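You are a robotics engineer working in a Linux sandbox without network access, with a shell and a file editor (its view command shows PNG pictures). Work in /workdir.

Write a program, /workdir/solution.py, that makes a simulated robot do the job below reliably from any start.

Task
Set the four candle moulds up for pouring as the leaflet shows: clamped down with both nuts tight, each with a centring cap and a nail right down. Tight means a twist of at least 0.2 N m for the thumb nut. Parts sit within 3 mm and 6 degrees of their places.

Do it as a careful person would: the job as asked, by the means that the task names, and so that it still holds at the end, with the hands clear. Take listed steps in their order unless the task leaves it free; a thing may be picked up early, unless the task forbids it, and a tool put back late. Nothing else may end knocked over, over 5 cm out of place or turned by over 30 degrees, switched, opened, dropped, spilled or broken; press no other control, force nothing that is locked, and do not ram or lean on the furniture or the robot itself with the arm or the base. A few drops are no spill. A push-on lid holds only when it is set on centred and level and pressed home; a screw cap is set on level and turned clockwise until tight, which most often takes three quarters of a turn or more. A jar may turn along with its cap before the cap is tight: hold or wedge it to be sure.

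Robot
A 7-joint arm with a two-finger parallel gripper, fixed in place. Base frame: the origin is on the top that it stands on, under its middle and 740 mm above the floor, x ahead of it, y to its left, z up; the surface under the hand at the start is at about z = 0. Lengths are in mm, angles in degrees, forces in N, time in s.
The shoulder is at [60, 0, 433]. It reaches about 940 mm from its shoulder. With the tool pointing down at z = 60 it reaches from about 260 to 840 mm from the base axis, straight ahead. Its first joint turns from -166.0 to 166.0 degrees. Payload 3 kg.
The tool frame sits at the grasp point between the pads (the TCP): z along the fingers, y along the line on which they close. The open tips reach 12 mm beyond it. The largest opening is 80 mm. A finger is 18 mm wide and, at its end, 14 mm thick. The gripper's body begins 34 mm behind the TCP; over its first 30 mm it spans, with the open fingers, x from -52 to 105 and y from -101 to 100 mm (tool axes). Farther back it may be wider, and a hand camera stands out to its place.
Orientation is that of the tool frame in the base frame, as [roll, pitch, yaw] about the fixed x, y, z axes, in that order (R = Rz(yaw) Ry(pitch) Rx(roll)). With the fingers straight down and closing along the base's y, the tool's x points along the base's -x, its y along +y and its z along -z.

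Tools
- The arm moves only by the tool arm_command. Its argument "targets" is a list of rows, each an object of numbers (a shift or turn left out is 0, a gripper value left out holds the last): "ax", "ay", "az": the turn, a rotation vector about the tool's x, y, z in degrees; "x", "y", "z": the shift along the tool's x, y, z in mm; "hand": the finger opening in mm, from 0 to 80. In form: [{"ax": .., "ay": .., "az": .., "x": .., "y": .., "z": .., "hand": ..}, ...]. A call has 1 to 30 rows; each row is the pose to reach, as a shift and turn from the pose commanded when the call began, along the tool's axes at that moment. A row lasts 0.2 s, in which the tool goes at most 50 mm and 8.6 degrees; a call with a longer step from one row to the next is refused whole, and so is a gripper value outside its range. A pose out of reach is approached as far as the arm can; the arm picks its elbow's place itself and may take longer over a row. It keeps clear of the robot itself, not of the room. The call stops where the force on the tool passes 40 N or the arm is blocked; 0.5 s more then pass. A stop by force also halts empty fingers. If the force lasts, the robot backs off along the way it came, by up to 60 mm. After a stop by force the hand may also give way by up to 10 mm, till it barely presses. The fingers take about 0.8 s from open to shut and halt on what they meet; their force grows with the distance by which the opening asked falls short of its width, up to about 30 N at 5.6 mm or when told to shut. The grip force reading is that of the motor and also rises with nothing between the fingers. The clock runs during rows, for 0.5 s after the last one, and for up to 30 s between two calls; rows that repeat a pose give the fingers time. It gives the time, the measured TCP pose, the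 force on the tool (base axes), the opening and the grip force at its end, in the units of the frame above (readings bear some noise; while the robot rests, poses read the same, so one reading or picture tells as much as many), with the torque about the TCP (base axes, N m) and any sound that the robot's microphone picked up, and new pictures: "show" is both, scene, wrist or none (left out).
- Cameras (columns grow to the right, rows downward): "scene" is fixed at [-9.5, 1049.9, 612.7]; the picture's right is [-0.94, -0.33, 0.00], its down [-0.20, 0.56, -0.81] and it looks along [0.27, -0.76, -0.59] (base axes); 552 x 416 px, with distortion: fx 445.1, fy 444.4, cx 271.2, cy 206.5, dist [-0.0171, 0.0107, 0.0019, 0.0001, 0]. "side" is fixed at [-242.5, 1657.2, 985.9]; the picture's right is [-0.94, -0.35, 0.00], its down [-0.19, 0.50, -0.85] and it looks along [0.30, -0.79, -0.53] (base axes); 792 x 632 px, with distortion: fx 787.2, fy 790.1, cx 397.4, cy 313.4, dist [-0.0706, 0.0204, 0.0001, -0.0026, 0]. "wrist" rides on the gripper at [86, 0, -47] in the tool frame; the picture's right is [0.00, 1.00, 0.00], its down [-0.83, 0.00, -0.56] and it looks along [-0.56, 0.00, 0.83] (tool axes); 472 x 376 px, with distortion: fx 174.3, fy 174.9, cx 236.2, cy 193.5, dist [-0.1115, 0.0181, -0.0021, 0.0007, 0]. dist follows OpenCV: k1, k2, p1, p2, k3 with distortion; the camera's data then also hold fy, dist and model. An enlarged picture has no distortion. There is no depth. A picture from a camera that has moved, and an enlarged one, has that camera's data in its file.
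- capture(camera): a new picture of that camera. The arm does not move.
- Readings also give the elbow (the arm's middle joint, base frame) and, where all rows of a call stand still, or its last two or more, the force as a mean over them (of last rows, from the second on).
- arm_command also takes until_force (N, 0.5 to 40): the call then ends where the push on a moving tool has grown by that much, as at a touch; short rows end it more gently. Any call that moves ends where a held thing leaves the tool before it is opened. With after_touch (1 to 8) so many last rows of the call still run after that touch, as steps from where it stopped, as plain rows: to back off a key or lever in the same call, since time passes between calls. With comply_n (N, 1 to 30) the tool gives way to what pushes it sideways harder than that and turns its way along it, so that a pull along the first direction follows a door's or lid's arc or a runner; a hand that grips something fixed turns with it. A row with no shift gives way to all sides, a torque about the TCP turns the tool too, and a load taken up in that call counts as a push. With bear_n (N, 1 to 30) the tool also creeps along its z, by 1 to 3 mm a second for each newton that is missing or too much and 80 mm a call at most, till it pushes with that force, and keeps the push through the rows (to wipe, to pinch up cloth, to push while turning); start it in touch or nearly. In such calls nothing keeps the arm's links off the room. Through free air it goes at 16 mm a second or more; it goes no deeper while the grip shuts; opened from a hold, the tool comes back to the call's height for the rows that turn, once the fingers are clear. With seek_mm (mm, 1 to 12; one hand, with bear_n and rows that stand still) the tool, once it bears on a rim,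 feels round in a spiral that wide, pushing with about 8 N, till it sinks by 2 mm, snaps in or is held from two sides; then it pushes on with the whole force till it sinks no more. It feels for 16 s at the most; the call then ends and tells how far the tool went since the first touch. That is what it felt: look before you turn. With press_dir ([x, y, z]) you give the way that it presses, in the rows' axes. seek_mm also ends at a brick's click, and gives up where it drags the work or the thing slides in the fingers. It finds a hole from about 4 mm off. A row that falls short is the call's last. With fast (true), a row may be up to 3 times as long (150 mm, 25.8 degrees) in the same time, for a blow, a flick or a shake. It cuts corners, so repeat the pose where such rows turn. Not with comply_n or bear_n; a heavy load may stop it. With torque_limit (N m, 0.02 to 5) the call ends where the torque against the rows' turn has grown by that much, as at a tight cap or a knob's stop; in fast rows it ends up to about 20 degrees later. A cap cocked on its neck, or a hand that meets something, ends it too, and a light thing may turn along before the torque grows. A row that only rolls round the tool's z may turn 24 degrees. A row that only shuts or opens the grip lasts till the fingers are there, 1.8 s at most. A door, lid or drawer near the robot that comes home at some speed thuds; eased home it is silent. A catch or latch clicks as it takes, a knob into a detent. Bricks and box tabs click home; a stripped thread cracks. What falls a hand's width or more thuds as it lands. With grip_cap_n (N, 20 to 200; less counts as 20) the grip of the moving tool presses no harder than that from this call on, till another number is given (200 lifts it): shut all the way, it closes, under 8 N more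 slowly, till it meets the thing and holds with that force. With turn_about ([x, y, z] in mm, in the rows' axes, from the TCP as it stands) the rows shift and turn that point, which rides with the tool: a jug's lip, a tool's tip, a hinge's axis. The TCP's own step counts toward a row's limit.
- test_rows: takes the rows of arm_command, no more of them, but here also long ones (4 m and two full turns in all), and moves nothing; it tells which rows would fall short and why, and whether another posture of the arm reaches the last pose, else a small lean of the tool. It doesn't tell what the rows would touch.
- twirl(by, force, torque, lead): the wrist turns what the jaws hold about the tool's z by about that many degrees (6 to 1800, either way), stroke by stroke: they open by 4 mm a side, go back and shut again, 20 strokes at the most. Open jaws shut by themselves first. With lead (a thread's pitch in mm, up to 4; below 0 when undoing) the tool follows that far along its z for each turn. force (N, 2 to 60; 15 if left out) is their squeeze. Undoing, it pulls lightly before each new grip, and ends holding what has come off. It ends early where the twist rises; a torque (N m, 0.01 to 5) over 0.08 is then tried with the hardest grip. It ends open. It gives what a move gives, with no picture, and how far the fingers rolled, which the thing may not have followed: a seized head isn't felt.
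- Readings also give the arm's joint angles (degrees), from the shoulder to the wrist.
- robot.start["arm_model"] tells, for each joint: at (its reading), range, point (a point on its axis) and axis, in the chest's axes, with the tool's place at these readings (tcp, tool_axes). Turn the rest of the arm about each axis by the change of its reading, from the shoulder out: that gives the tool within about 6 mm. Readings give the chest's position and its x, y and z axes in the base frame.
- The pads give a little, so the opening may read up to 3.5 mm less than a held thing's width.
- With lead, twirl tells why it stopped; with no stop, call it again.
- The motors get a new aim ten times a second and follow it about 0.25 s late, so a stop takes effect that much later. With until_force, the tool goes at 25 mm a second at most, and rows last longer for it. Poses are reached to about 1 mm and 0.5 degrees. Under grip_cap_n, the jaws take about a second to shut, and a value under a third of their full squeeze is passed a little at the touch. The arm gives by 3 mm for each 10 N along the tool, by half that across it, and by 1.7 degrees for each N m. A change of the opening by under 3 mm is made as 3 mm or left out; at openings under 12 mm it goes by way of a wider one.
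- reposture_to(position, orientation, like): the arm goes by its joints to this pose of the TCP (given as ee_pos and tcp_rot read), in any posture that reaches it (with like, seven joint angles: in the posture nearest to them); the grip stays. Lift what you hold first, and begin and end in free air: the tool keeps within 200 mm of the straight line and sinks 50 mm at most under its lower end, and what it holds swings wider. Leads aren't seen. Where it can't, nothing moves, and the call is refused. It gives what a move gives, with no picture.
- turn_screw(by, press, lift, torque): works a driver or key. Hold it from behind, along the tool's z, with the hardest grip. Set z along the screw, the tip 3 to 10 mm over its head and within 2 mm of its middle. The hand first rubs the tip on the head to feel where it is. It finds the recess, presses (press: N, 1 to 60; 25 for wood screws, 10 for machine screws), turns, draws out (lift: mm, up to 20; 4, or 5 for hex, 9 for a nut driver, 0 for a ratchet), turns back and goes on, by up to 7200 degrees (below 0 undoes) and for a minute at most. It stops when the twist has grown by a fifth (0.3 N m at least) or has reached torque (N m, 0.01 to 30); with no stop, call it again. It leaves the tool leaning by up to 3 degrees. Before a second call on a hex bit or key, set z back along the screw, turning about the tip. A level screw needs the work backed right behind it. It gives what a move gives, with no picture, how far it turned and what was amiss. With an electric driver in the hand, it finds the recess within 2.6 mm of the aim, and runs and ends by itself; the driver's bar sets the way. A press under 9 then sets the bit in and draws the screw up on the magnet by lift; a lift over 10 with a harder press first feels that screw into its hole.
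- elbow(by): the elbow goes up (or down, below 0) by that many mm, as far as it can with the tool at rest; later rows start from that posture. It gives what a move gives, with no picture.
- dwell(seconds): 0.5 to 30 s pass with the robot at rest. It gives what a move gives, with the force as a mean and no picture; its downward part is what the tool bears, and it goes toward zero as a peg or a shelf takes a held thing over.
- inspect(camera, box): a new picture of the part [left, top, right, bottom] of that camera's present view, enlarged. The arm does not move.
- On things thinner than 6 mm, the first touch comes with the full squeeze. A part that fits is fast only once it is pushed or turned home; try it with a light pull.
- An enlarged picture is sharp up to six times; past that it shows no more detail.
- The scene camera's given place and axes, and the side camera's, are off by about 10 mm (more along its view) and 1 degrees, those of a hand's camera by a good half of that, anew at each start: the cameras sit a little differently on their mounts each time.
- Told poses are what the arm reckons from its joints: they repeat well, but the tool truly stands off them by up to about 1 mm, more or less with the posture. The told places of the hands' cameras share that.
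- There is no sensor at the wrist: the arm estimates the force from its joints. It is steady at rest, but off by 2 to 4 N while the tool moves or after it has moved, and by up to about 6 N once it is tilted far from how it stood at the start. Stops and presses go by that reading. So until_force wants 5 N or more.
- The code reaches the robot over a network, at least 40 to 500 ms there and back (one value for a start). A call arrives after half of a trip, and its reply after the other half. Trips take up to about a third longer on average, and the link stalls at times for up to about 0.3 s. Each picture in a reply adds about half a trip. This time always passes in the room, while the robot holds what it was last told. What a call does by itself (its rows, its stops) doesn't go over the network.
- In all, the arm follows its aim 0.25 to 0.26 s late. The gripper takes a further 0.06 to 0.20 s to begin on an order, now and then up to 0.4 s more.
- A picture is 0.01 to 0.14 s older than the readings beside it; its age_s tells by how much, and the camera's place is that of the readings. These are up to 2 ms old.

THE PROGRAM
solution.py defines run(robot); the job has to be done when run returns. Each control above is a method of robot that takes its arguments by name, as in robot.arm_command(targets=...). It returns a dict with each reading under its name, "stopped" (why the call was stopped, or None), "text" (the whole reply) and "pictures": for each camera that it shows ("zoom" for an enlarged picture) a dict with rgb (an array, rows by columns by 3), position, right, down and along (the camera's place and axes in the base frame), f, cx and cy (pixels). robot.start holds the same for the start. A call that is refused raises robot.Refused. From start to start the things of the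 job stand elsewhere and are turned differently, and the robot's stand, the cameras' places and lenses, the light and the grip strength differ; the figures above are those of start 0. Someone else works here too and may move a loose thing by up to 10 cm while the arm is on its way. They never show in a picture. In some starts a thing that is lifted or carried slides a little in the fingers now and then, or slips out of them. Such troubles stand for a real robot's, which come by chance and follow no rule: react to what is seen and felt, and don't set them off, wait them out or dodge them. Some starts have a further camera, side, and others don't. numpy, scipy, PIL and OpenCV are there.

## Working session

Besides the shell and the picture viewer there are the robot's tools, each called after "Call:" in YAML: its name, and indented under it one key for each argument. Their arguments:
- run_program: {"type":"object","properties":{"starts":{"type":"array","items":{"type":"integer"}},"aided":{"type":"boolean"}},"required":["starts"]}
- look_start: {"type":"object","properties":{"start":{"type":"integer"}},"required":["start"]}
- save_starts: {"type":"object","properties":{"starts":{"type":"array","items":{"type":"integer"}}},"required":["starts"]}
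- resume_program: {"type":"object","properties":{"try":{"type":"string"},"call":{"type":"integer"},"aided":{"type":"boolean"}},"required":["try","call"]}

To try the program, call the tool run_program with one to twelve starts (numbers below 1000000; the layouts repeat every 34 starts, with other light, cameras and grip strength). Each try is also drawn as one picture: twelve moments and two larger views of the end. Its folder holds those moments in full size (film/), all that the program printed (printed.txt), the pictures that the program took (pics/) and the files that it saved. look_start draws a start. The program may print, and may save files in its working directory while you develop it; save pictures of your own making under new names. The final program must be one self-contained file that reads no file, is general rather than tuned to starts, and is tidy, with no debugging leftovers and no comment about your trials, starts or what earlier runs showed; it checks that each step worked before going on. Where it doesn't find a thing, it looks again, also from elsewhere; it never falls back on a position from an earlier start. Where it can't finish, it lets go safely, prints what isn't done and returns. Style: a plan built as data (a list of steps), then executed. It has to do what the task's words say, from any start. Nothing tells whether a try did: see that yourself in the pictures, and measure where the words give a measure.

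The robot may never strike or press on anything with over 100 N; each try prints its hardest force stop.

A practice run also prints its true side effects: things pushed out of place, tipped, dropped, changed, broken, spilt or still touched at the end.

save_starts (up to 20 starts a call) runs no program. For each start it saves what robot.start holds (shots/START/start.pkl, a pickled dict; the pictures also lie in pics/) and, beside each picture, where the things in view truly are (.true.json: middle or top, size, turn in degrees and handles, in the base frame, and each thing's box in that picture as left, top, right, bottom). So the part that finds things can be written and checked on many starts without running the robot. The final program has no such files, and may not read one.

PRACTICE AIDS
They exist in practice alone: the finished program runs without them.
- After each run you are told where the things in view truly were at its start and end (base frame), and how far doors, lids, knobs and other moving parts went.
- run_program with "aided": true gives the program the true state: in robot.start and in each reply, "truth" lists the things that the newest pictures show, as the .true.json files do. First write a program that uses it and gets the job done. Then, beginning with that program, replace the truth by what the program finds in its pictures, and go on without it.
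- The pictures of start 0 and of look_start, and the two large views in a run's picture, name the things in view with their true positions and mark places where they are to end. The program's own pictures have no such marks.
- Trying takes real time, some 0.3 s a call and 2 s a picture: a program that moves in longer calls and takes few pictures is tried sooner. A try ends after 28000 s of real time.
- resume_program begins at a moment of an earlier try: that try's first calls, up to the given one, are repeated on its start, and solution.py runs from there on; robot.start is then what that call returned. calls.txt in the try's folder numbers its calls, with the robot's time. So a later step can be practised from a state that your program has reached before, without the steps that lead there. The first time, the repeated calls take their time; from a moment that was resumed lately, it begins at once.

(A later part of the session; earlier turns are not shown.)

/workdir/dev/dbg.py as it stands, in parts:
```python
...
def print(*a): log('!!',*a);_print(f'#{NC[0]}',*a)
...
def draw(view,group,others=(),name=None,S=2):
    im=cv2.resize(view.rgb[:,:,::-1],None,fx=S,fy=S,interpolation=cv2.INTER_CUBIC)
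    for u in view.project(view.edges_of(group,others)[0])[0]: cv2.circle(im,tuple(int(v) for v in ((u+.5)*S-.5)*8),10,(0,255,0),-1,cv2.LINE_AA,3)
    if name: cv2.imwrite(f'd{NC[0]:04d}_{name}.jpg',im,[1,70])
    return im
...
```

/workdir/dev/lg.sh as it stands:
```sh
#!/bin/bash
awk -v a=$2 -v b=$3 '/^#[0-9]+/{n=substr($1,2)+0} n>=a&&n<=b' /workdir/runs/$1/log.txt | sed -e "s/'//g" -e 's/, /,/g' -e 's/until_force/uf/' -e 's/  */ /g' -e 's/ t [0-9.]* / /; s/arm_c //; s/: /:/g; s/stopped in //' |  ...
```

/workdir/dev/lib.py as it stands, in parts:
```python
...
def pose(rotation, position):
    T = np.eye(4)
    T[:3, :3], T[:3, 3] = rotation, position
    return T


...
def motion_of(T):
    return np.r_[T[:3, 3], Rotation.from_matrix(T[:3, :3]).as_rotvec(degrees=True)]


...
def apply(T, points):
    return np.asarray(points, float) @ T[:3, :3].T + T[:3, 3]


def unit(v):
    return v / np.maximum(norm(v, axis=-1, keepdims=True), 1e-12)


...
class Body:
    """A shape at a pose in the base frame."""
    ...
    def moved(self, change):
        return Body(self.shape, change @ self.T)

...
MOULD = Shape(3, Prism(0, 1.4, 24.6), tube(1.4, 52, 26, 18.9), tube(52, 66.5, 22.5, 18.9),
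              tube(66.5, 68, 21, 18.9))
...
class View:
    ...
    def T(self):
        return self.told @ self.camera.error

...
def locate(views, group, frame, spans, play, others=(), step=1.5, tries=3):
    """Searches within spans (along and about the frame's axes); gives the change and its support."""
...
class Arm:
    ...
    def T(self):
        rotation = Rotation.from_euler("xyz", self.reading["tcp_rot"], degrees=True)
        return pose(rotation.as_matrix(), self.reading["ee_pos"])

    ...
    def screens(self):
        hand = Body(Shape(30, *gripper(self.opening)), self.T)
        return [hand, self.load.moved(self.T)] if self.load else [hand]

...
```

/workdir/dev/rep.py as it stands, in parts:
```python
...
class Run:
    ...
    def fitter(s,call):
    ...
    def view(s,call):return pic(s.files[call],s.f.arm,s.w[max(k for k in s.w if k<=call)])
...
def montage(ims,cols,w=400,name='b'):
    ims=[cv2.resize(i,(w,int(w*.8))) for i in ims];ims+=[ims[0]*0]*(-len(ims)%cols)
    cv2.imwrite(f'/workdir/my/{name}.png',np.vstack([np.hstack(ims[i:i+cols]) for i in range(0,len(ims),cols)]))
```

View /workdir/my/b.png

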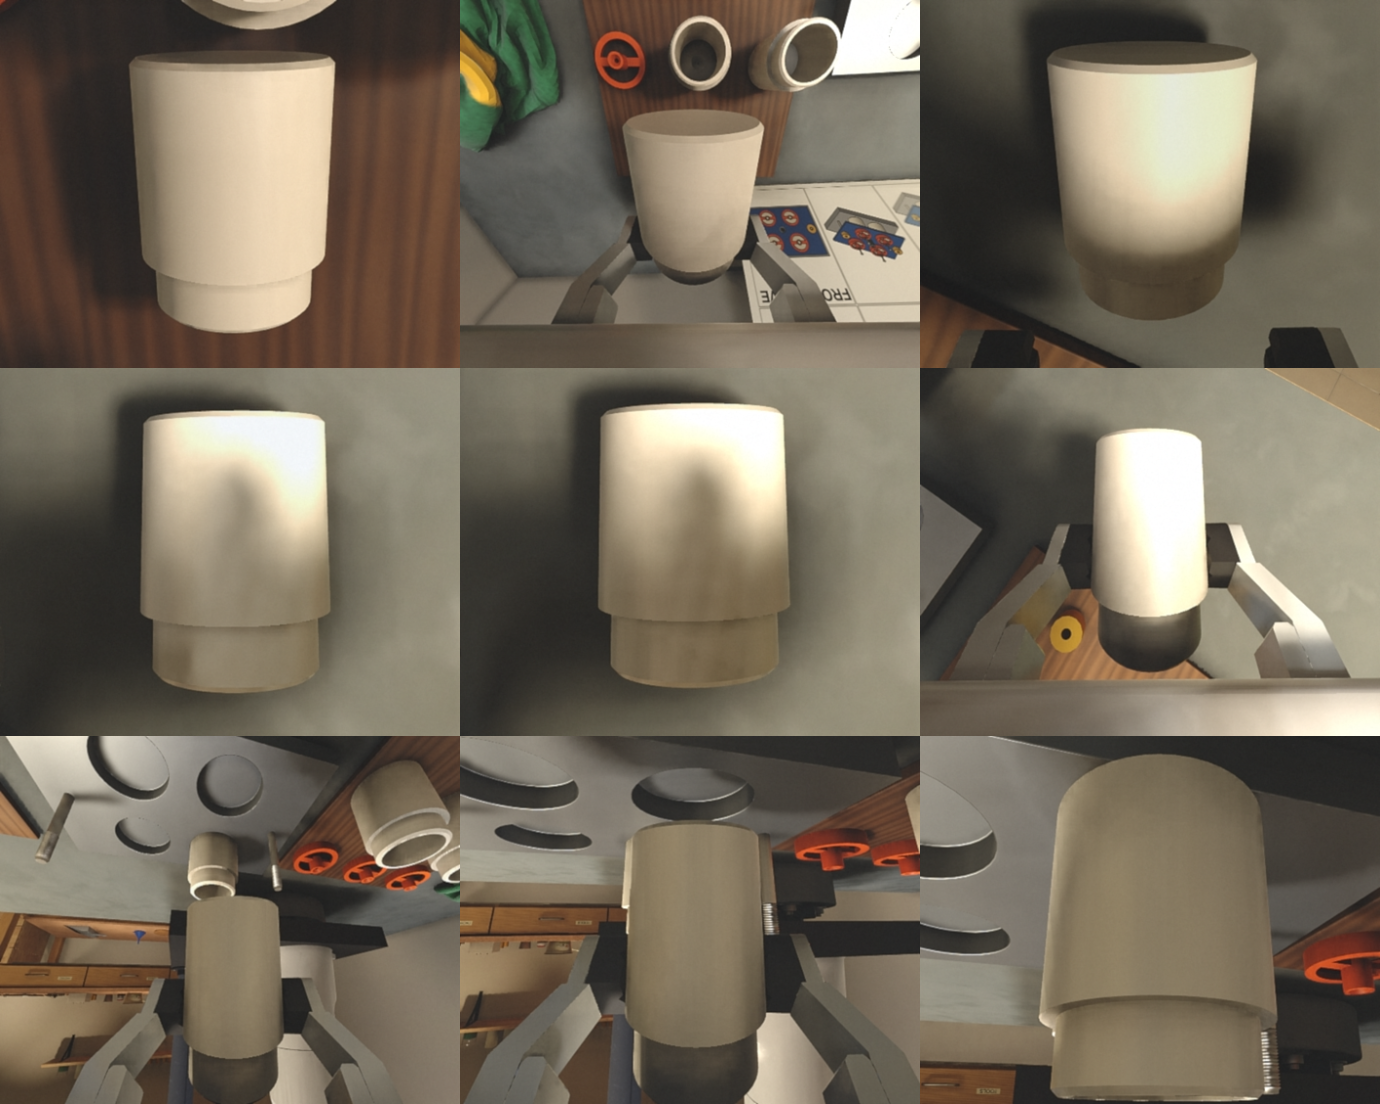

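```bash
cd /workdir && dev/lg.sh 022_start39 83 175 200 | grep -v repos | cut -c1-200
```

```text
 cand mould #89 3 4 7s 0.88 [ 369 -206 35] 89;
 truth [(single mould,[369.0,-206.0,35.0],90)]
 grasp squar mould [ 369. -206. 35.] tilt 89 24 1s (lean 54,[-1.7,-0.0,44.5,180.0,35.0,-180.0],51.5,0.0,6.9)
#92 {to:[0,0,0,0,0,0,64]} [364.7,-215.6,143.0] F [-1.0,1.6,0.4] w 64.7 0.1 [-70,26,16,141,51,57,18] 
 sight #93 0.82 [ 0.1 0.4 -0.1 -0. 0. 0. ] [ 385.4 -175.9 34.8 2.5 90. -115.8]
#94 {uf:9,to:[-87,0,62,0,0,0]} [364.2,-214.9,36.6] F [-2.1,1.5,1.7] w 64.7 0.1 [-69,46,15,132,52,49,11] 
#95 {to:[0,0,0,0,0,0,0]} [364.0,-215.4,36.9] F [-2.2,1.0,1.9] w 41.2 39.3 [-69,46,15,132,52,49,11] 
#96 {to:[0,0,0,0,0,0,64]} [364.0,-215.4,36.9] F [-1.8,1.0,1.1] w 64.4 0.0 [-69,46,15,132,52,49,11] 
!! fit mould 2:the fingers didnt close on the mould
 grasp squar mould [ 369. -206. 35.] tilt 89 24 1s (lean 9,[-3.0,0.0,65.5,180.0,-80.0,-0.0],44.5,0.0,7.3)
#97 {to:[87,0,-62,0,0,0]} [363.8,-214.9,143.4] F [-0.3,2.0,0.1] w 64.4 0.0 [-70,26,15,141,51,57,18] 
#100 {to:[0,0,0,0,0,0,58]} [354.5,-233.5,141.7] F [0.7,-1.2,-0.2] w 57.4 0.0 [-87,20,39,157,-14,12,-98] 
 sight #101 0.92 [ 3.7 -1.1 -0.1 0. -0. -0.4] [ 389.4 -177.2 34.8 164.6 90. 45.9]
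#102 {uf:9,to:[17,-4,102,0,0,0]} [358.1,-234.9,38.3] F [-0.2,0.1,-0.5] w 57.4 0.1 [-63,39,14,148,-22,-2,-92] 
#103 {to:[0,0,0,0,0,0,0]} [358.1,-234.8,37.4] F [1.0,1.8,-0.2] w 35.6 39.0 [-63,39,13,148,-22,-2,-92] 
#104 {to:[0,0,0,0,0,0,58]} [358.1,-234.8,37.4] F [1.1,1.9,-0.3] w 57.4 0.1 [-63,39,13,148,-22,-2,-92] 
!! fit mould 2:the fingers didnt close on the mould
 grasp squar mould [ 373. -207. 35.] tilt 90 24 1s (lean 28,[-2.6,0.7,43.3,-180.0,-65.0,-15.0],51.5,0.0,8.5)
#105 {to:[-18,0,-102,0,0,0]} [357.4,-234.9,141.4] F [0.7,1.7,-0.4] w 57.4 0.0 [-87,20,39,156,-15,12,-96] 
#107 {to:[0,0,0,0,0,0,64]} [369.2,-215.7,152.5] F [-0.7,-0.5,0.2] w 64.4 0.0 [-68,18,25,146,21,40,-120] 
 sight #108 0.93 [-0.5 0.8 -0.4 -0. 0. 0.2] [ 388.8 -176.3 34.4 8.6 90. -109.9]
#109 {uf:9,to:[47,-29,101,0,0,0]} [368.9,-214.8,37.0] F [-0.4,2.0,0.3] w 64.4 0.0 [-64,40,20,139,17,26,-121] 
#110 {to:[0,0,0,0,0,0,0]} [369.0,-215.0,37.2] F [0.4,1.6,0.7] w 41.6 36.0 [-64,40,20,139,17,26,-121] 
#111 {to:[-49,31,-105,0,0,0]} [368.9,-214.8,157.0] F [0.4,0.5,-0.3] w 41.6 36.7 [-68,18,25,146,21,40,-119] 
 sight_load #112 0.35 [-0.4 -0.6 -1.1 0.3 -1. 0. ] [ 389.9 -175.7 154.6 176.1 89. 57.6]
 sight_load #112 0.38 [ -2.5 -0.4 -12.4 0.1 3.3 -0. ] [ 394. -165.2 149.5 0.7 86.9 -116.9]
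 sight_load #113 0.34 [-0.5 0.1 -0.9 0. -0.9 0. ] [ 389.4 -175.6 154.5 175.8 89.1 57. ]
 sight_load #113 0.37 [ -2.6 -0.4 -12.4 0.1 2.9 -0. ] [ 394.1 -165.2 149.7 0.9 87.2 -116.8]
#115 {uf:9,to:[46,-29,99,0,0,0]} [414.5,288.4,43.3] F [1.4,-0.2,1.0] w 41.6 35.7 [29,44,12,118,-24,49,-148] 
#116 {uf:6,to:[10,-6,21,0,0,0]} [414.3,288.6,28.1] F [2.4,0.5,1.4] w 41.6 36.2 [29,47,11,116,-25,48,-147] row 11:touch 
#117 {to:[0,0,0,0,0,0,52]} [414.3,288.5,28.1] F [2.9,0.3,1.2] w 51.5 0.3 [29,47,11,116,-25,48,-147] 
#118 {to:[-18,12,-39,0,0,0]} [414.5,288.0,73.0] F [1.4,-0.3,0.1] w 51.5 0.0 [28,40,13,120,-24,51,-148] 
 let_go #119 0.20 [ 3.9 -1.9 1.8 0.2 -0.4 -0.8] [381.8 263.9 30.5 8.7 89.6 39.3]
!! fit mould 2:the mould isnt seen where it was let go
#120 {to:[-33,21,-69,0,0,0]} [414.3,287.0,152.7] F [0.6,-0.2,-0.2] w 51.5 0.1 [25,29,17,124,-20,58,-151] 
#121 {to:[0,0,0,0,0,0,80]} [414.4,287.3,152.6] F [0.7,0.0,-0.1] w 79.5 0.1 [25,29,17,124,-20,58,-151] 
 cand mould #131 8 1 10s
 cand mould #131 8 4 26s 0.72 [425 287 26] 89; 0.30 [255 430 26] 93;
 cand mould #137 3 4 8s 0.86 [425 287 26] 89;
 truth [(single mould,[425.0,287.0,26.0],90)]
 grasp squar mould [425. 287. 26.] tilt 89 24 3s (lean 9,[3.0,-0.0,65.5,180.0,-80.0,180.0],44.5,0.0,5.9)
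#139 {to:[0,0,0,0,0,0,58]} [451.2,305.6,141.0] F [0.5,-0.9,-0.1] w 57.8 0.1 [29,27,8,130,-6,34,-173] 
 sight #140 0.89 [-0. -0.2 -0.1 -0. 0. 0.1] [ 397.8 267.4 25.7 -101.1 -90. -43.4]
#141 {uf:9,to:[19,0,111,0,0,0]} [451.4,305.3,28.7] F [1.7,0.2,0.9] w 57.8 0.0 [30,44,6,123,-11,23,-170] 
#142 {to:[0,0,0,0,0,0,0]} [451.3,305.2,28.8] F [1.6,0.3,1.0] w 35.3 39.5 [30,44,6,123,-11,23,-170] 
#143 {to:[0,0,0,0,0,0,58]} [451.5,305.2,28.9] F [1.9,0.0,1.2] w 57.4 0.3 [30,44,6,123,-11,23,-170] 
!! fit mould 2:the fingers didnt close on the mould
 grasp squar mould [425. 287. 26.] tilt 90 24 3s (lean 25,[2.7,-0.0,43.3,180.0,-65.0,180.0],51.5,0.0,6.3)
#144 {to:[-19,0,-111,0,0,0]} [451.1,304.9,141.5] F [0.5,-1.8,0.4] w 57.1 0.1 [27,27,10,130,-8,34,-172] 
#146 {to:[0,0,0,0,0,0,64]} [433.4,292.3,142.7] F [1.7,1.2,-0.2] w 64.4 0.1 [36,30,2,122,0,53,-178] 
 sight #147 0.86 [ 5.7 -8.6 0. -0. 0. 0.7] [ 403.7 258.4 25.7 -165.4 -90. 21.6]
#148 {uf:9,to:[48,10,104,0,0,-1]} [439.0,283.9,27.8] F [2.1,1.3,-0.4] w 64.4 0.0 [35,46,1,116,-1,43,-179] 
#149 {to:[0,0,0,0,0,0,0]} [439.0,284.0,28.2] F [0.5,0.2,-0.4] w 41.6 36.8 [35,46,1,116,-1,43,-179] 
#150 {to:[-54,0,-116,0,0,0]} [438.6,283.8,156.6] F [1.9,2.1,-1.5] w 41.6 36.2 [35,28,2,123,-1,55,-179] 
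 sight_load #151 0.38 [ 0.5 -0. -2.9 -0.1 0. -0. ] [ 401.4 256.5 154.4 -178.7 -89.9 35. ]
 sight_load #151 0.51 [ -2.2 0.1 -13. -0.3 5.7 0. ] [ 393.4 250.6 147.6 -0.3 -84.4 -143.6]
#152 {to:[-3,0,-5,0,0,0]} [439.1,284.0,163.0] F [1.9,0.4,-0.1] w 41.6 37.2 [34,27,2,123,-1,55,-179] 
 sight_load #155 0.47 [-0.1 0.3 -0.6 -0.4 0.2 0. ] [424.3 23.2 127.4 -0.4 0.1 -14.4]
 sight_load #155 0.47 [-0.1 0.2 -0.4 -0.4 -0.3 -0. ] [424.8 23. 127.6 -0.4 -0.4 -14.4]
 sight_assembly #155 0.74 n321 [-0.9 -0.3 -0.2 0. 0. -0. ] [423.1 75.8 -0.2 0. 0. 45.4]
#156 {uf:9,to:[-76,-1,46,0,0,0]} [426.8,22.2,96.0] F [1.0,1.4,-1.9] w 41.6 36.5 [-1,44,-1,115,12,80,4] 
 sight_load #157 0.47 [ 0.2 -0.1 -0.6 -0.2 0.5 0. ] [422.8 23. 38.1 -0.5 0.6 -14.3]
 sight_load #157 0.46 [ 0.3 -0.1 -0.7 -0.2 0.9 0. ] [422.6 23.1 38.1 -0.5 1. -14.3]
 sight_assembly #157 0.84 n135 [0.1 0.1 0.2 0. 0. 0.1] [423.1 75.8 0.2 0. 0. 45.6]
#158 {uf:9,to:[-10,0,6,0,-1,0]} [427.0,22.1,84.1] F [1.3,2.5,-1.9] w 41.6 36.4 [-1,45,-1,115,12,79,3] 
#159 {uf:7,to:[-16,0,10,0,0,0]} [426.8,22.1,65.5] F [0.3,2.2,-0.6] w 41.6 37.0 [-1,48,-1,113,12,78,3] 
#160 {to:[0,0,0,0,0,0,52]} [426.6,23.0,65.4] F [0.0,5.2,2.0] w 52.1 1.4 [-1,48,-1,113,12,78,3] 
#161 {to:[39,1,-23,0,0,0]} [426.1,22.5,110.5] F [0.7,2.5,-2.3] w 51.8 0.0 [-1,41,-1,117,12,81,3] 
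 let_go #162 0.84 [ 0.6 0.4 -0.1 0.1 0.1 -0. ] [424.1 24. 9.9 0.1 0.2 -14.4]
== fit mould 3 #162
 grasp squar mould [343. -79. 42.] tilt 0 24 6s (lean 8,[0.4,-0.1,66.5,-180.0,-8.0,165.0],44.5,0.0,1.4)
#163 {to:[32,0,-19,0,0,0]} [425.6,22.5,148.2] F [0.9,1.5,-1.8] w 51.8 0.1 [-1,36,-1,119,11,84,4] 
#166 {to:[0,0,0,0,0,0,58]} [343.4,-78.4,141.5] F [1.3,-0.3,-0.4] w 57.8 0.1 [23,10,-31,167,26,14,-20] 
 sight #167 0.88 [ 0.1 -0.1 0.5 -0.1 -0. 0. ] [343.1 -78.7 8.7 0. -0. 2. ]
#168 {uf:9,to:[-9,0,65,0,0,0]} [343.3,-78.8,74.8] F [-0.9,1.8,0.9] w 57.8 0.0 [1,26,-3,159,51,4,-40] 
#169 {to:[0,0,0,0,0,0,0]} [343.1,-78.6,74.9] F [-0.8,2.0,0.7] w 44.2 41.1 [1,26,-4,159,51,4,-40] 
#170 {to:[17,0,-118,0,0,0]} [342.9,-78.2,194.9] F [1.0,-0.1,-0.7] w 44.2 41.8 [29,-9,-49,169,-19,26,11] 
 sight_load #171 0.83 [ 0.6 0. 0. 0.2 0. -0. ] [343.1 -78.2 128.5 0.1 0. 1.9]
 sight_load #173 0.88 [-0.2 -1. 0.6 -0. 0. -0. ] [422.6 127.8 128.2 -0.2 -0.1 45.3]
 sight_assembly #173 0.85 n229 [ 0.6 -0.6 -0.2 0. 0. -0. ] [423.9 75.9 -0.2 0. 0. 45.6]
#174 {uf:9,to:[-13,1,89,0,0,0]} [422.8,128.7,104.4] F [1.1,1.3,0.1] w 44.2 41.5 [35,23,-12,150,13,15,-19] 
 sight_load #175 0.84 [-0.4 1.1 -0.4 0.1 -0.1 0. ] [422.7 128.5 38.2 -0.2 -0.1 45.5]
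 sight_assembly #175 0.78 n197 [-0. -0.1 -0. 0. 0. 0.1] [424. 75.8 -0. 0. 0. 45.7]
```

```bash
cd /workdir && for f in runs/*/log.txt; do echo -n "$f: "; grep -E "'to': \[0, 0, 0, 0, 0, 0, 0\]" $f | sed -E 's/.* w ([0-9.]+) ([0-9.]+).*/\1\/\2/' | awk -F/ '$1>28' | tr '\n' ' '; echo; done | cut -c1-260
```

```text
runs/006_start0/log.txt: 
runs/007_start0/log.txt: 
runs/008_start0/log.txt: 
runs/009_start0/log.txt: 
runs/010_start20/log.txt: 
runs/010_start21/log.txt: 
runs/010_start27/log.txt: 
runs/010_start6/log.txt: 
runs/011_start0/log.txt: 44.2/30.2 44.2/30.4 
runs/011_start1/log.txt: 44.3/38.6 44.3/39.3 
runs/012_start0/log.txt: 44.2/29.9 44.2/30.1 44.2/29.8 44.2/29.8 
runs/012_start1/log.txt: 44.3/38.8 44.3/38.6 44.3/38.8 44.0/38.6 
runs/013_start0/log.txt: 
runs/014_start0/log.txt: 44.5/30.2 44.5/30.9 44.5/29.7 
runs/014_start1/log.txt: 44.3/39.0 44.3/38.9 44.3/39.0 44.3/38.9 
runs/015_start0/log.txt: 44.5/29.6 44.5/29.9 44.2/30.0 44.2/29.8 
runs/015_start1/log.txt: 44.3/38.6 44.3/38.9 44.0/39.4 44.3/39.2 
runs/016_start11/log.txt: 44.5/20.1 44.5/20.4 
runs/016_start12/log.txt: 44.5/31.2 44.5/31.1 44.5/30.8 44.4/31.3 
runs/016_start17/log.txt: 44.2/41.7 44.2/42.2 44.2/41.8 
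runs/016_start2/log.txt: 
runs/016_start3/log.txt: 
runs/016_start6/log.txt: 44.7/31.1 44.7/30.9 44.4/30.9 44.4/31.2 
runs/017_start11/log.txt: 
runs/018_start36/log.txt: 44.0/39.1 44.0/39.1 44.0/38.8 44.0/39.6 
runs/018_start37/log.txt: 44.2/33.6 44.2/33.9 44.5/34.0 44.2/34.0 
runs/018_start45/log.txt: 51.8/44.0 51.8/44.9 51.4/43.9 
runs/018_start46/log.txt: 44.1/26.1 44.5/25.5 44.5/25.6 44.1/26.7 
runs/018_start51/log.txt: 51.7/25.6 44.4/26.4 44.2/25.9 44.4/25.4 
runs/018_start55/log.txt: 44.5/33.2 44.4/32.5 44.3/33.2 51.4/33.2 
runs/019_start80/log.txt: 44.6/24.1 44.4/24.4 44.2/23.6 44.4/24.1 51.8/24.2 44.9/21.5 45.1/22.0 44.6/22.3 44.6/23.2 45.1/20.5 44.9/22.0 
runs/019_start89/log.txt: 44.5/34.3 44.1/35.3 44.1/34.7 44.1/35.0 51.7/34.5 51.7/35.4 
runs/020_start39/log.txt: 
runs/020_start43/log.txt: 
runs/021_start39/log.txt: 44.6/41.7 44.6/42.2 44.2/41.8 
runs/021_start43/log.txt: 
runs/022_start39/log.txt: 44.2/41.6 44.2/42.0 41.2/39.3 35.6/39.0 41.6/36.0 35.3/39.5 41.6/36.8 44.2/41.1 44.6/41.8 51.2/41.9 
runs/022_start43/log.txt: 51.6/35.2 44.3/35.2 44.3/34.5 41.5/32.4 35.8/32.1 41.2/31.9 35.8/32.6 41.6/32.2 35.8/32.2 36.1/29.4 35.8/31.8 35.9/31.8 35.6/32.1 35.5/32.6 36.0/32.2 35.8/32.3 35.5/32.8 35.8/32.1 35.8/32.1 35.9/31.3 
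```

```bash
cd /workdir && dev/lg.sh 022_start39 233 425 200 | grep -v -E "repos|^#[0-9]+ \{to:\[[-0-9]+,[-0-9]+,[-0-9]+,0,0,0\]|sight_assembly" | sed -E 's/ \[[-0-9]+,[-0-9]+,[-0-9]+,[-0-9]+,[-0-9]+,[-0-9]+,[-0-9]+\] ?/ /' | cut -c1-170
```

```text
#233 {to:[0,0,0,0,0,0,0]} [642.2,329.7,148.4] F [2.4,-0.9,1.2] w 0.0 33.1 
!! fit nut 1:the nut has left the fingers
#235 {to:[0,0,0,0,0,0,80]} [642.3,329.9,165.0] F [4.0,-0.7,1.0] w 79.5 0.1 
 cand nut #245 8 1 8s 0.24 [635 264 90] 1; 0.22 [608 346 16] 2; 0.22 [604 225 53] 2; 0.24 [752 439 10] 4; 0.23 [620 197 16] 0;
 cand nut #245 8 7 24s 0.61 [634 344 17] 20; 0.37 [636 274 35] 71; 0.37 [657 238 32] 88; 0.42 [842 403 13] 68; 0.38 [558 263 20] 89;
 cand nut #251 3 7 6s 0.80 [635 345 17] 179;
 truth [(thumb nut,[635.0,346.0,17.0],180)]
 grasp squar nut [635. 345. 17.] tilt 179 24 1s None
 grasp squar nut [635. 345. 17.] tilt 179 48 1s None
 grasp squar nut [635. 345. 17.] tilt 179 1008 3s (lean 45,[1.6,1.3,-0.1,0.0,45.0,-140.7],25,0.0,6.1)
#254 {to:[0,0,0,0,0,0,38]} [632.9,347.1,142.9] F [0.8,-1.0,0.6] w 38.0 0.1 
 sight #255 0.84 [ 0.3 -0.1 0. 0.2 0.5 0. ] [635.1 345.3 25. 179.9 -0.5 177.2]
#256 {uf:9,to:[-83,0,83,0,-1,0]} [633.4,346.5,24.7] F [0.7,-0.7,1.1] w 38.0 0.1 
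#257 {to:[0,0,0,0,0,0,0]} [633.5,346.3,24.7] F [0.6,-0.7,1.4] w 26.1 42.1 
 sight_load #259 0.88 [-0.5 -0.3 -0.9 0.1 0.2 0. ] [ 634.5 344.9 144.5 -180. -0.4 177.2]
 sight_load #260 0.86 [-0. 0. 0.1 -0. 0.1 0. ] [ 634.4 344.9 144.4 -179.9 -0.3 177.2]
#263 {uf:9,to:[51,-16,92,0,0,0]} [299.2,-222.7,42.7] F [1.1,2.4,0.4] w 26.1 41.6 
#264 {uf:6,to:[12,-4,21,0,0,0]} [299.3,-223.4,28.0] F [0.0,2.2,2.6] w 26.1 41.9 row 10:touch 
#265 {to:[0,0,0,0,0,0,36]} [299.3,-224.0,28.9] F [-0.8,1.8,2.3] w 36.0 0.0 
#266 {to:[-21,7,-40,0,-1,0]} [298.9,-223.6,74.2] F [0.0,0.2,1.7] w 36.0 0.0 
 let_go #267 0.36 [-0.2 -5.8 -3.6 -0.7 0.4 -0.3] [ 298.5 -229.6 25.7 121.1 -56. 123.2]
!! fit nut 1:the nut isnt seen where it was let go
#269 {to:[0,0,0,0,0,0,80]} [298.7,-223.9,148.3] F [-0.5,0.8,-0.2] w 79.5 0.0 
 cand nut #279 8 1 7s 0.36 [ 230 -211 18] 4; 0.20 [ 270 -228 17] 2; 0.25 [270 -48 23] 1; 0.21 [ 325 -236 15] 1; 0.23 [ 184 -293 9] 5;
 cand nut #279 8 7 23s 0.77 [ 303 -222 21] 91; 0.49 [ 280 -208 24] 90; 0.41 [ 269 -176 41] 86; 0.38 [ 296 -179 50] 91; 0.47 [ 294 -148 19] 95;
 cand nut #285 3 7 5s 0.75 [ 303 -222 21] 90;
 truth [(thumb nut,[304.0,-222.0,22.0],90)]
 grasp squar nut [ 303. -222. 21.] tilt 90 24 4s (lean 35,[-4.0,0.0,14.2,180.0,55.0,180.0],25,0.0,6.0)
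#288 {to:[0,0,0,0,0,0,38]} [306.7,-216.4,142.5] F [0.9,1.4,0.3] w 38.0 0.0 
 sight #289 0.77 [ 0.2 -0.2 0. 0.2 -0.1 0. ] [ 300. -229.6 21.4 0.9 89.8 63.8]
#290 {uf:9,to:[-67,0,96,0,0,0]} [306.6,-217.1,25.2] F [1.7,-0.9,-0.1] w 38.0 0.2 
#291 {to:[0,0,0,0,0,0,0]} [306.8,-217.0,25.4] F [1.8,-0.9,0.0] w 24.4 41.8 
 sight_load #293 0.83 [ 0.3 0.2 -0.1 -0.1 0.2 -0. ] [ 300.3 -229.5 141.6 98.7 89.8 161.5]
 sight_load #296 0.64 [-0.1 -0.1 0.2 0. 0.1 0. ] [360.5 11.6 180.8 0.1 -0. 135.6]
#297 {uf:9,to:[63,0,44,0,0,0]} [363.7,8.9,118.8] F [0.3,2.3,-0.5] w 24.4 42.6 
 sight_load #298 0.67 [-0.4 -0.2 -0.1 -0.1 -0.3 -0. ] [361. 11.6 104.6 0. -0.4 135.6]
#300 {uf:9,to:[10,0,8,0,0,0]} [362.7,9.1,105.7] F [0.8,4.0,-0.7] w 24.4 42.4 
#301 {uf:7,to:[16,0,11,0,0,0]} [363.3,8.9,89.5] F [-1.2,1.9,0.1] w 24.4 41.8 row 10:touch 
#302 {to:[0,0,0,0,0,0,34]} [363.3,8.9,89.4] F [-1.3,1.7,-0.4] w 34.3 0.0 
 let_go #304 0.88 [ 0.5 -0.8 0. 0.3 0.7 -0. ] [360.8 11.3 75.4 0.3 -0.7 135.8]
== fit nut 2 #304
 grasp squar nut [530. 230. 17.] tilt 0 24 1s (lean 8,[-0.4,-0.2,15.5,180.0,-8.0,30.0],25,0.0,2.3)
#308 {to:[0,0,0,0,0,0,38]} [529.1,229.3,141.3] F [1.1,1.2,1.1] w 38.3 0.1 
 sight #309 0.89 [ 0. -0.1 0. -0. 0.1 0. ] [529.8 229.9 8.6 0.1 -0. -4. ]
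#310 {uf:9,to:[-17,0,116,0,0,0]} [529.1,229.4,23.6] F [-0.5,0.2,0.4] w 38.3 0.2 
#311 {to:[0,0,0,0,0,0,0]} [529.2,229.3,23.8] F [-0.2,0.1,1.0] w 25.7 42.4 
 sight_load #313 0.85 [-0.9 -0.1 0.5 -0. 0.1 0. ] [530.1 229.7 129.2 0.2 -0.2 -4. ]
 DROP 60
#314 {to:[1,0,-6,0,60,0]} [529.3,228.6,148.3] F [1.2,1.1,1.0] w 25.7 42.0 [out of reach,approached as far as the arm can:row 7 (row 7:joint 5 at its end (1 is at the shou
#315 {to:[38]} [529.3,228.7,148.0] F [-1.4,-0.3,0.9] w 38.0 0.1 [heard:thud]
#316 {to:[0,0,0,0,0,0,0]} [529.3,228.7,147.9] F [-1.5,-0.4,0.9] w 0.0 32.4 
!! fit nut 2:the nut has left the fingers
#317 {to:[0,0,0,0,0,0,80]} [529.3,228.7,147.8] F [-1.5,-0.4,0.8] w 79.9 0.1 
 cand nut #329 8 1 7s 0.46 [532 227 18] 1; 0.36 [591 188 80] 2; 0.26 [552 275 10] 2; 0.29 [582 187 17] 3;
 cand nut #329 8 7 20s 0.83 [534 228 20] 48; 0.49 [638 280 17] 73; 0.39 [606 251 42] 91; 0.44 [626 149 15] 92; 0.38 [671 168 57] 91;
 cand nut #335 3 7 5s 0.88 [534 228 20] 48;
 truth [(thumb nut,[534.0,228.0,20.0],49)]
 grasp squar nut [534. 228. 20.] tilt 48 24 1s (lean 13,[-1.7,-0.0,15.0,180.0,35.0,-179.1],25,0.0,3.3)
#337 {to:[0,0,0,0,0,0,38]} [530.9,225.5,141.4] F [1.2,-0.3,-0.5] w 38.0 0.1 
 sight #338 0.80 [-0.1 0. 0.1 1.7 1.5 -1.9] [ 538.8 231.4 14.7 -4.3 48.1 -151.5]
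#339 {uf:9,to:[-27,0,113,2,0,2]} [530.9,225.5,26.3] F [0.8,-0.3,-0.9] w 38.0 0.2 
#340 {to:[0,0,0,0,0,0,0]} [530.8,225.5,26.3] F [0.8,-0.2,-0.8] w 24.4 42.2 
 sight_load #342 0.79 [-0.3 0.1 -0.6 0.2 -0.7 0. ] [ 538.9 231.2 134.8 -3.7 47.3 -151.2]
 sight_load #345 0.72 [-0.1 0.2 -0. 0.1 0. 0. ] [486.1 141.2 138. 0.1 0. 165.6]
#346 {uf:9,to:[20,1,27,0,0,0]} [487.7,140.1,120.1] F [2.9,-0.3,0.3] w 24.4 42.3 
 sight_load #347 0.78 [-0.3 -0.2 0.4 -0.1 0.1 0. ] [486.7 140.2 104.9 0. 0.2 165.2]
#348 {uf:9,to:[7,0,11,0,0,0]} [488.2,140.1,106.4] F [1.5,1.2,-2.0] w 24.4 42.1 
#349 {uf:7,to:[11,0,16,0,0,0]} [487.9,139.8,90.7] F [2.0,0.0,2.1] w 24.4 42.3 row 10:touch 
#350 {to:[0,0,0,0,0,0,34]} [487.9,139.7,90.6] F [2.3,0.0,1.3] w 34.3 0.1 
 let_go #352 0.88 [-0.3 -0.2 -0. -0. -0.1 -0. ] [486.9 140.1 75.4 -0. 0.1 165.6]
== fit cap 1 #352
 grasp squar cap [ 235. -210. 19.] tilt 0 2 7s (lean 15,[0.4,-0.7,26.4,180.0,15.0,-60.0],14.5,0.0,2.0)
#355 {to:[0,0,0,0,0,0,28]} [236.3,-210.5,141.7] F [2.5,0.8,-1.3] w 27.4 0.0 
 sight #356 0.87 [-0.2 0.2 0.3 -0.2 -0. 0.1] [ 235. -210.1 8.2 -0.1 -0. 45. ]
#357 {uf:9,to:[28,0,104,0,0,0]} [235.9,-210.7,34.8] F [1.8,-0.7,2.4] w 27.4 0.2 
#358 {to:[0,0,0,0,0,0,0]} [235.7,-210.7,34.9] F [1.8,-0.7,2.4] w 13.9 42.0 
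 sight_load #360 0.77 [-0.6 -0. 0.4 0.2 -0.5 0.5] [ 235.2 -210.5 128.9 0.4 0.2 45.5]
 sight_load #362 0.75 [-0.1 0.2 0.3 -0. 0. 0.2] [371.4 75.8 128.2 -0.1 -0. 45.7]
#363 {uf:9,to:[8,0,31,0,0,0]} [371.8,75.6,122.0] F [1.6,-0.5,-1.0] w 13.9 42.4 
 sight_load #364 0.78 [ 0.4 -0.3 -0. 0. 0. 0.4] [371.4 75.7 96.3 -0.2 0.1 45.7]
#365 {uf:9,to:[3,0,12,0,0,0]} [372.0,75.2,108.6] F [2.0,1.3,0.8] w 13.9 42.1 
#366 {uf:7,to:[4,0,15,0,0,0]} [371.4,75.5,96.9] F [0.7,-1.1,1.0] w 13.9 41.3 row 8:touch 
#367 {to:[0,0,0,0,0,0,24]} [371.4,75.5,96.9] F [0.8,-0.9,0.3] w 23.8 0.1 
 let_go #369 0.85 [-0.1 0. -0.5 -0.1 -0.2 -0.5] [371.1 75.7 70.7 -0.2 -0.1 45.1]
== fit cap 2 #369
 grasp squar cap [284. -27. 19.] tilt 0 2 9s (lean 0,[-0.0,0.0,24.5,180.0,0.0,180.0],14.5,0.0,5.6)
#371 {to:[0,0,0,0,0,0,28]} [283.7,-26.3,140.0] F [1.6,-0.7,1.2] w 28.1 0.1 
 sight #372 0.88 [ 0.4 -0.1 0.2 0.1 0.1 -0.1] [284.5 -26.8 8. -0. 0.1 45. ]
#373 {uf:9,to:[0,0,108,0,0,0]} [284.3,-27.0,32.7] F [1.9,-0.5,0.2] w 28.1 0.0 
#374 {to:[0,0,0,0,0,0,0]} [284.3,-27.1,32.8] F [1.8,-0.5,0.2] w 13.9 40.9 
 sight_load #376 0.76 [-0.1 0.2 0.5 -0.1 -0.2 0.2] [284.2 -27.2 128.7 -0.1 -0.2 45.2]
 DROP 88
#377 {to:[0,0,-5,0,88,0]} [283.5,-28.0,153.5] F [1.8,0.3,-0.6] w 13.9 41.8 [out of reach,approached as far as the arm can:row 5 (row 5:joint 5,6 at its end (1 is at the s
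#378 {to:[26]} [283.5,-28.0,153.5] F [1.7,1.3,-0.7] w 26.1 0.1 [heard:thud]
#379 {to:[0,0,0,0,0,0,0]} [283.5,-28.0,153.4] F [1.8,1.4,-0.8] w 0.0 31.9 
!! fit cap 2:the cap has left the fingers
#380 {to:[0,0,0,0,0,0,80]} [283.5,-28.0,153.4] F [1.7,1.3,-0.8] w 79.5 0.0 
 cand cap #390 8 1 15s 0.56 [275 -31 28] 4; 0.35 [424 21 80] 0;
 cand cap #390 8 5 41s 0.85 [273 -33 23] 151; 0.49 [388 -98 37] 88; 0.37 [335 24 54] 87; 0.35 [ 292 -108 43] 85; 0.35 [424 21 80] 0;
 cand cap #398 3 5 10s 0.83 [273 -33 23] 151;
 truth [(centring cap,[273.0,-33.0,23.0],152)]
 grasp squar cap [273. -33. 23.] tilt 151 2 2s None
 grasp squar cap [273. -33. 23.] tilt 151 48 2s None
 grasp squar cap [273. -33. 23.] tilt 151 1032 5s (lean 55,[-2.9,2.1,0.4,-0.0,80.0,-41.2],51.5,0.0,6.8)
#401 {to:[0,0,0,0,0,0,64]} [275.3,-32.1,151.3] F [0.3,3.3,-1.5] w 64.7 0.0 
 sight #402 0.86 [ 0.1 0.1 -0.2 -0.1 0.1 0.1] [276.1 -28.3 33. 173.9 28.3 47.3]
#403 {uf:9,to:[-92,28,66,0,0,0]} [275.8,-31.6,34.1] F [0.5,1.4,1.7] w 64.7 0.0 
#404 {to:[0,0,0,0,0,0,0]} [275.8,-31.5,34.2] F [0.3,1.3,1.8] w 51.2 41.9 
 sight_load #406 0.86 [ 1.8 -0.3 0.7 -0.6 -3.9 0.7] [275.2 -26.5 150.9 170.2 30.7 45.9]
 sight_load #407 0.86 [-0. -0. 0.1 -0.2 0.1 0.1] [275.2 -26.6 150.9 170. 30.5 45.7]
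#410 {uf:9,to:[12,-6,112,0,0,0]} [436.6,350.2,46.3] F [1.6,-1.1,0.8] w 51.2 41.3 
#411 {uf:6,to:[3,-1,24,0,0,0]} [436.8,349.2,31.1] F [-1.0,-0.8,1.3] w 51.2 41.7 row 9:touch 
#412 {to:[0,0,0,0,0,0,61]} [436.9,349.2,31.0] F [-0.7,-0.4,0.9] w 61.1 0.1 
 let_go #414 0.74 [-1.6 1.3 -3.4 -2.1 -1.1 -0. ] [434.8 351.2 25.6 90.2 47.4 120.1]
 grasp squar cap [445. 357. 26.] tilt 90 2 6s (lean 37,[-1.3,2.1,27.2,180.0,55.0,122.4],14.5,0.0,5.0)
#418 {to:[0,0,0,0,0,0,28]} [458.4,365.3,152.8] F [2.8,-1.1,0.3] w 28.1 0.1 
 sight #419 0.80 [-0.6 -0.2 0. -0. 0. -0. ] [434.2 351. 25.6 90.2 47.4 120.1]
#420 {uf:9,to:[-69,32,99,0,0,0]} [457.6,365.1,28.2] F [3.6,0.4,-0.4] w 28.1 0.0 
#421 {to:[0,0,0,0,0,0,0]} [457.5,365.0,28.2] F [3.7,0.4,-0.4] w 13.9 42.1 
 sight_load #423 0.68 [-0. -0.3 0.5 -0.1 -0. -0.4] [433.9 350.4 154.5 90. 47.8 120. ]
 sight_load #426 0.72 [-0.8 0.5 -0.4 0.2 -0.1 -0.2] [ 424.3 23.2 167.7 0.2 -0.5 -134.7]
```

```bash
cd /workdir && dev/lg.sh 022_start39 492 585 200 | grep -v -E "repos|^#[0-9]+ \{to:\[[-0-9]+,[-0-9]+,[-0-9]+,0,0,0\]" | sed -E 's/ \[[-0-9]+,[-0-9]+,[-0-9]+,[-0-9]+,[-0-9]+,[-0-9]+,[-0-9]+\] ?/ /' | cut -c1-170
```

```text
#492 {to:[0,0,0,0,0,0,80]} [650.0,261.9,223.0] F [1.6,-0.4,-0.6] w 79.9 0.0 
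 cand nail #502 8 0 1s
 cand nail #502 8 9 48s 0.71 [706 156 12] 88; 0.34 [769 441 3] 88; 0.36 [694 198 57] 171; 0.25 [644 258 70] 17; 0.30 [726 435 37] 55;
 cand nail #508 3 9 10s 0.66 [704 155 12] 88; 0.27 [688 164 46] 44;
 truth [(long nail,[705.0,156.0,12.0],89)]
 grasp squar nail [704. 155. 12.] tilt 88 120 1s None
 grasp squar nail [704. 155. 12.] tilt 88 0 0s None
 grasp squar nail [704. 155. 12.] tilt 88 936 1s (lean 1,[-9.5,0.0,83.2,0.0,90.0,0.0],3.7,0.0,2.5)
#510 {to:[0,0,0,0,0,0,17]} [691.0,185.4,140.2] F [1.5,0.6,0.1] w 16.5 0.0 
 sight #511 0.60 [ 0. 0.3 -0.1 -0.4 -0.2 0.9] [724.8 109.8 11. 0. 88.9 114.2]
#512 {uf:9,to:[3,0,118,0,0,-1]} [690.9,185.8,21.7] F [1.3,-1.1,0.7] w 16.5 0.1 
#513 {to:[0,0,0,0,0,0,0]} [691.0,185.6,22.1] F [0.5,-0.1,0.5] w 2.3 41.7 
 sight_load #515 0.64 [ 2.9 -0.1 2.5 0. 1.4 -0. ] [723.5 112.2 129.5 158.8 89.4 -87.3]
 sight_load #516 0.67 [-1.1 -0. -3. 0. -0.8 -0. ] [724.7 109.6 129.6 37.4 89.7 151.3]
!! fit nail 2:the nail has left the fingers
#518 {to:[0,0,0,0,0,0,80]} [534.7,429.0,143.7] F [0.3,-1.5,0.3] w 79.9 0.1 
 cand nail #528 8 0 2s
 cand nail #528 8 9 58s 0.73 [630 259 12] 88; 0.55 [604 293 37] 56; 0.39 [399 554 3] 88; 0.41 [347 504 3] 88; 0.33 [467 625 3] 88;
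 cand nail #534 3 9 10s 0.62 [629 259 12] 88; 0.45 [627 271 46] 135;
 truth [(long nail,[630.0,259.0,12.0],89)]
 grasp squar nail [629. 259. 12.] tilt 88 120 3s (lean 43,[-12.1,0.0,85.4,-180.0,45.0,180.0],3.7,0.0,7.5)
#537 {to:[0,0,0,0,0,0,17]} [616.4,291.3,143.0] F [1.5,-1.7,1.1] w 16.8 0.0 
 sight #538 0.56 [ 0.8 -0.1 -0. -0. -0. -0.9] [647. 211.5 10.9 -0. 88.4 110.1]
#539 {uf:9,to:[-80,-1,86,-1,0,1]} [617.6,292.0,24.8] F [2.8,-2.2,3.2] w 16.8 0.0 
#540 {to:[0,0,0,0,0,0,0]} [617.6,291.9,25.0] F [2.8,-2.3,3.2] w 2.0 42.4 
 sight_load #542 0.64 [ 2.6 -0.3 0.2 -0.1 -3. -0. ] [647.1 212.7 122.5 0.8 85.4 111.1]
 sight_load #546 0.72 [ 0.3 0.3 -0.1 -0.5 0. -0. ] [423.8 24.2 127.5 -0.5 0.1 150.5]
 sight_assembly #546 0.78 n1121 [ 0.2 0.1 0. 0. 0. -0. ] [423.3 76.1 0. 0. 0. 45.6]
#547 {uf:9,to:[11,0,12,0,0,0]} [436.5,16.4,197.9] F [0.9,2.2,0.2] w 2.0 41.5 
 sight_load #548 0.72 [-2.8 -0. -1.8 -0. -1.9 -0. ] [423.6 23.5 111. 0. -1.8 150.6]
 sight_assembly #548 0.75 n1041 [ 0.1 0.1 -0.1 0. 0. 0. ] [423.2 76. -0.1 0. 0. 45.6]
#549 {uf:9,to:[5,0,10,0,2,0]} [434.3,18.1,186.6] F [2.6,2.1,0.1] w 2.0 41.9 
#550 {uf:7,to:[51,-1,60,0,0,0]} [434.4,18.2,179.9] F [0.4,2.3,0.2] w 2.3 41.6 row 5:touch 
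 sight_load #552 0.67 [ 2.3 -0.2 1.5 0.7 1.7 -0. ] [423.5 22.4 113.1 0.8 1.9 150.5]
 sight_assembly #552 0.76 n1060 [-0. -0.1 0.1 0. 0. -0. ] [423.3 76.1 0.1 0. 0. 45.6]
#553 {uf:9,to:[11,0,10,0,-2,-1]} [436.3,15.9,185.2] F [1.0,0.2,-0.3] w 2.3 41.8 
#554 {uf:7,to:[53,0,59,0,0,0]} [436.1,16.1,180.2] F [1.5,1.6,-0.1] w 2.3 41.9 row 4:touch 
 sight_load #556 0.68 [ 0.4 0. 0.2 0.1 0.8 -0. ] [424. 23.1 111.5 0. 0.8 150.5]
 sight_assembly #556 0.77 n1039 [ 0.2 -0.2 -0.2 0. 0. -0.1] [423.4 76.4 -0.2 0. 0. 45.5]
#557 {uf:9,to:[10,-1,9,0,-1,0]} [436.6,16.4,184.4] F [0.2,0.9,1.3] w 2.3 42.3 
#558 {uf:7,to:[54,0,58,0,0,0]} [438.1,16.8,180.0] F [0.6,1.6,-0.8] w 2.3 42.3 row 4:touch 
 sight_load #560 0.68 [-0.3 -0.1 0.1 0.1 -0.5 0. ] [423.7 24.4 111.6 0.3 -0.7 150.5]
 sight_assembly #560 0.78 n1025 [-0.4 -0. 0.2 0. 0. 0.1] [423.6 76.2 0.2 0. 0. 45.6]
#561 {uf:9,to:[7,1,11,0,1,0]} [435.7,16.8,184.7] F [2.1,-0.1,0.8] w 2.3 41.6 
#562 {uf:7,to:[53,0,59,0,0,0]} [435.8,16.7,180.1] F [1.6,1.9,0.9] w 2.3 41.4 row 4:touch 
 sight_load #564 0.64 [-0.1 0.6 0.2 -0.1 1.1 0. ] [424. 22.8 111.8 0. 1.3 151. ]
 sight_assembly #564 0.77 n1036 [ 0.2 0.3 -0. 0. 0. -0. ] [423.3 76. -0. 0. 0. 45.5]
#565 {uf:9,to:[9,-1,10,0,-1,0]} [435.7,17.8,184.2] F [-0.2,1.6,-0.2] w 2.3 42.3 
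#566 {uf:7,to:[54,0,57,0,0,0]} [436.6,17.5,179.8] F [1.7,1.4,-0.3] w 2.3 42.0 row 4:touch 
 sight_load #568 0.72 [ 0. -0.5 -0.4 0.2 0.1 0. ] [423.5 25.2 111.9 0. -0. 150.4]
 sight_assembly #568 0.77 n1028 [ 0.1 -0.3 -0. 0. 0. -0.2] [423.5 76.3 -0. 0. 0. 45.3]
#569 {uf:9,to:[9,2,9,0,0,0]} [436.0,16.1,184.0] F [2.5,2.4,-1.0] w 2.3 41.9 
#570 {uf:7,to:[54,0,57,0,0,0]} [435.7,16.2,179.6] F [1.1,2.7,0.9] w 2.3 41.9 row 4:touch 
!! fit nail 2:the nail stopped 74 mm above its seat
 sight_load #572 0.70 [ 1.9 0.3 1.3 -0.3 2.1 0. ] [424.5 22.9 113.2 -0.3 2. 149.9]
 sight_load #575 0.75 [ 0.9 0.3 1.5 -0.1 1.5 0. ] [425.2 23.5 128.9 -0. 1.6 165.5]
 sight_assembly #575 0.76 n963 [-0.1 0.3 0. 0. 0. 0. ] [423.5 76. 0. 0. 0. 45.3]
#576 {uf:9,to:[13,0,12,0,-1,0]} [440.7,19.6,194.3] F [2.5,1.7,-0.5] w 2.3 42.5 
 sight_load #577 0.73 [-1.8 -0.4 -0. 0.1 2.3 -0. ] [429. 22.7 111.3 -0. 2.5 165.3]
 sight_assembly #577 0.78 n928 [ 0.2 -0.1 0.1 0. 0. -0.1] [423.4 76.2 0.1 0. 0. 45.3]
#578 {uf:9,to:[8,0,10,0,-2,0]} [438.5,19.3,181.3] F [0.9,1.0,1.7] w 2.3 41.5 
#579 {uf:7,to:[60,0,52,0,0,0]} [439.3,19.8,105.8] F [0.7,2.4,0.6] w 2.3 42.3 row 30:touch 
#580 {uf:15,to:[2,0,3,0,0,0]} [439.0,19.9,105.5] F [0.1,2.2,9.1] w 2.3 42.0 
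#581 {uf:15,to:[2,0,2,0,0,0]} [439.2,20.1,105.1] F [-2.8,1.0,20.6] w 2.3 41.4 
#582 {uf:15,to:[2,0,2,0,0,0]} [439.6,19.8,104.6] F [-2.2,3.7,28.7] w 2.3 42.3 
#583 {to:[0,0,0,0,0,0,12]} [439.2,19.8,105.0] F [2.1,2.2,-0.4] w 12.2 0.0 
 let_go #585 0.70 [-0.1 0.1 -0.1 0. 1.5 0. ] [422.2 24. 13.9 0.4 -1.5 165.3]
!! The moulds are ready for pouring.
```

```bash
cd /workdir && export OMP_NUM_THREADS=1 OPENBLAS_NUM_THREADS=1 && cat > dev/b2.py <<'E'
from rep import *
def P(v):return pose(Rotation.from_euler('xyz',v[3:],degrees=True).as_matrix(),v[:3])
ims=[]
for run,call,T in(('022_start43',146,[56.7,418.7,153.2,6.2,89.7,38.3]),('022_start39',112,[389.9,-175.7,154.6,176.1,89,57.6]),('022_start39',155,[424.3,23.2,127.4,-0.4,0.1,-14.4])):
    r=Run(run);f=r.fitter(call);v=r.view(call);H=v.screens[0].T;T=P(T)
    axis,closing=T[:3,2],H[:3,1];ac=unit(np.cross(closing,axis));fr=pose(np.c_[ac,np.cross(axis,ac),axis],apply(T,[0,0,34]))
    best=[]
    for sx in(1,1.05,1.1,1.15,1.2):
      row=[]
      for sz in(1,1.05,1.1):
        b=Body(MOULD,fr@np.diag([sx,41.6/51.6,sz,1])@inv(fr)@T)
        ch,s=locate([v],[b],fr,[3,0,3,0,2,0],[2,1,2,1,2,0]);row.append('%.2f %s'%(s,motion_of(inv(fr)@ch@fr)[[0,2,4]].round(1)));best.append((s,b.moved(ch)))
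      print(sx,*row)
    ims.append(draw(v,[max(best,key=lambda x:x[0])[1]]))
montage(ims,3,500)
E
python3 dev/b2.py
```

```text
1 0.82 [-0.4 -0.2  0.7] 0.69 [ 3.1  0.9 -0.4] 0.58 [-0.8  3.5 -0. ]
1.05 0.82 [ 0.6 -0.1  0.4] 0.60 [3.  0.1 0.1] 0.58 [-0.1  3.3  0.8]
1.1 0.78 [ 0.8 -0.5 -0.3] 0.64 [ 4.3  0.2 -0.3] 0.57 [-0.2  3.8  0.5]
1.15 0.77 [ 1.8 -0.4 -0.7] 0.62 [5.2 0.3 2.4] 0.59 [0.4 3.8 0.8]
1.2 0.70 [ 2.9 -0.3 -0.9] 0.59 [0.7 2.3 0.9] 0.56 [1.4 3.5 1.6]
1 0.82 [-0.6  1.   1.2] 0.82 [ 0.  -0.6  0. ] 0.82 [ 0.3 -2.2 -0.5]
1.05 0.60 [-1.3  0.1  1.2] 0.59 [-1.2 -2.4  1.4] 0.61 [-1.1 -2.5  0.3]
1.1 0.48 [-1.8 -3.8  1.6] 0.48 [-2.1 -2.   0.8] 0.47 [-2.2 -3.1  0.8]
1.15 0.41 [-3.7 -1.   2.6] 0.39 [-3.2 -3.8  2. ] 0.37 [ 1.  -2.6 -2.8]
1.2 0.32 [-4.6 -3.8  3.4] 0.36 [3.4 1.6 1.7] 0.36 [ 3.4 -0.2  1.7]
1 0.50 [ 0.4  2.5 -0.2] 0.48 [ 2.6  5.8 -2.7] 0.52 [1.1 3.7 0.2]
1.05 0.52 [ 2.3  4.  -1.9] 0.53 [-2.5  2.2  1.2] 0.59 [ 1.1  6.  -2.6]
1.1 0.48 [-1.   1.8 -0.9] 0.52 [-0.2  4.6 -0.3] 0.49 [-1.6 -1.5  0.5]
1.15 0.52 [ 0.6  2.6 -1.7] 0.52 [ 1.3  0.9 -2.9] 0.52 [ 0.4 -0.6 -1.2]
1.2 0.48 [ 0.7 -0.7 -1.5] 0.46 [ 0.1 -1.8 -0.3] 0.44 [-0.6 -2.2  0.2]
```

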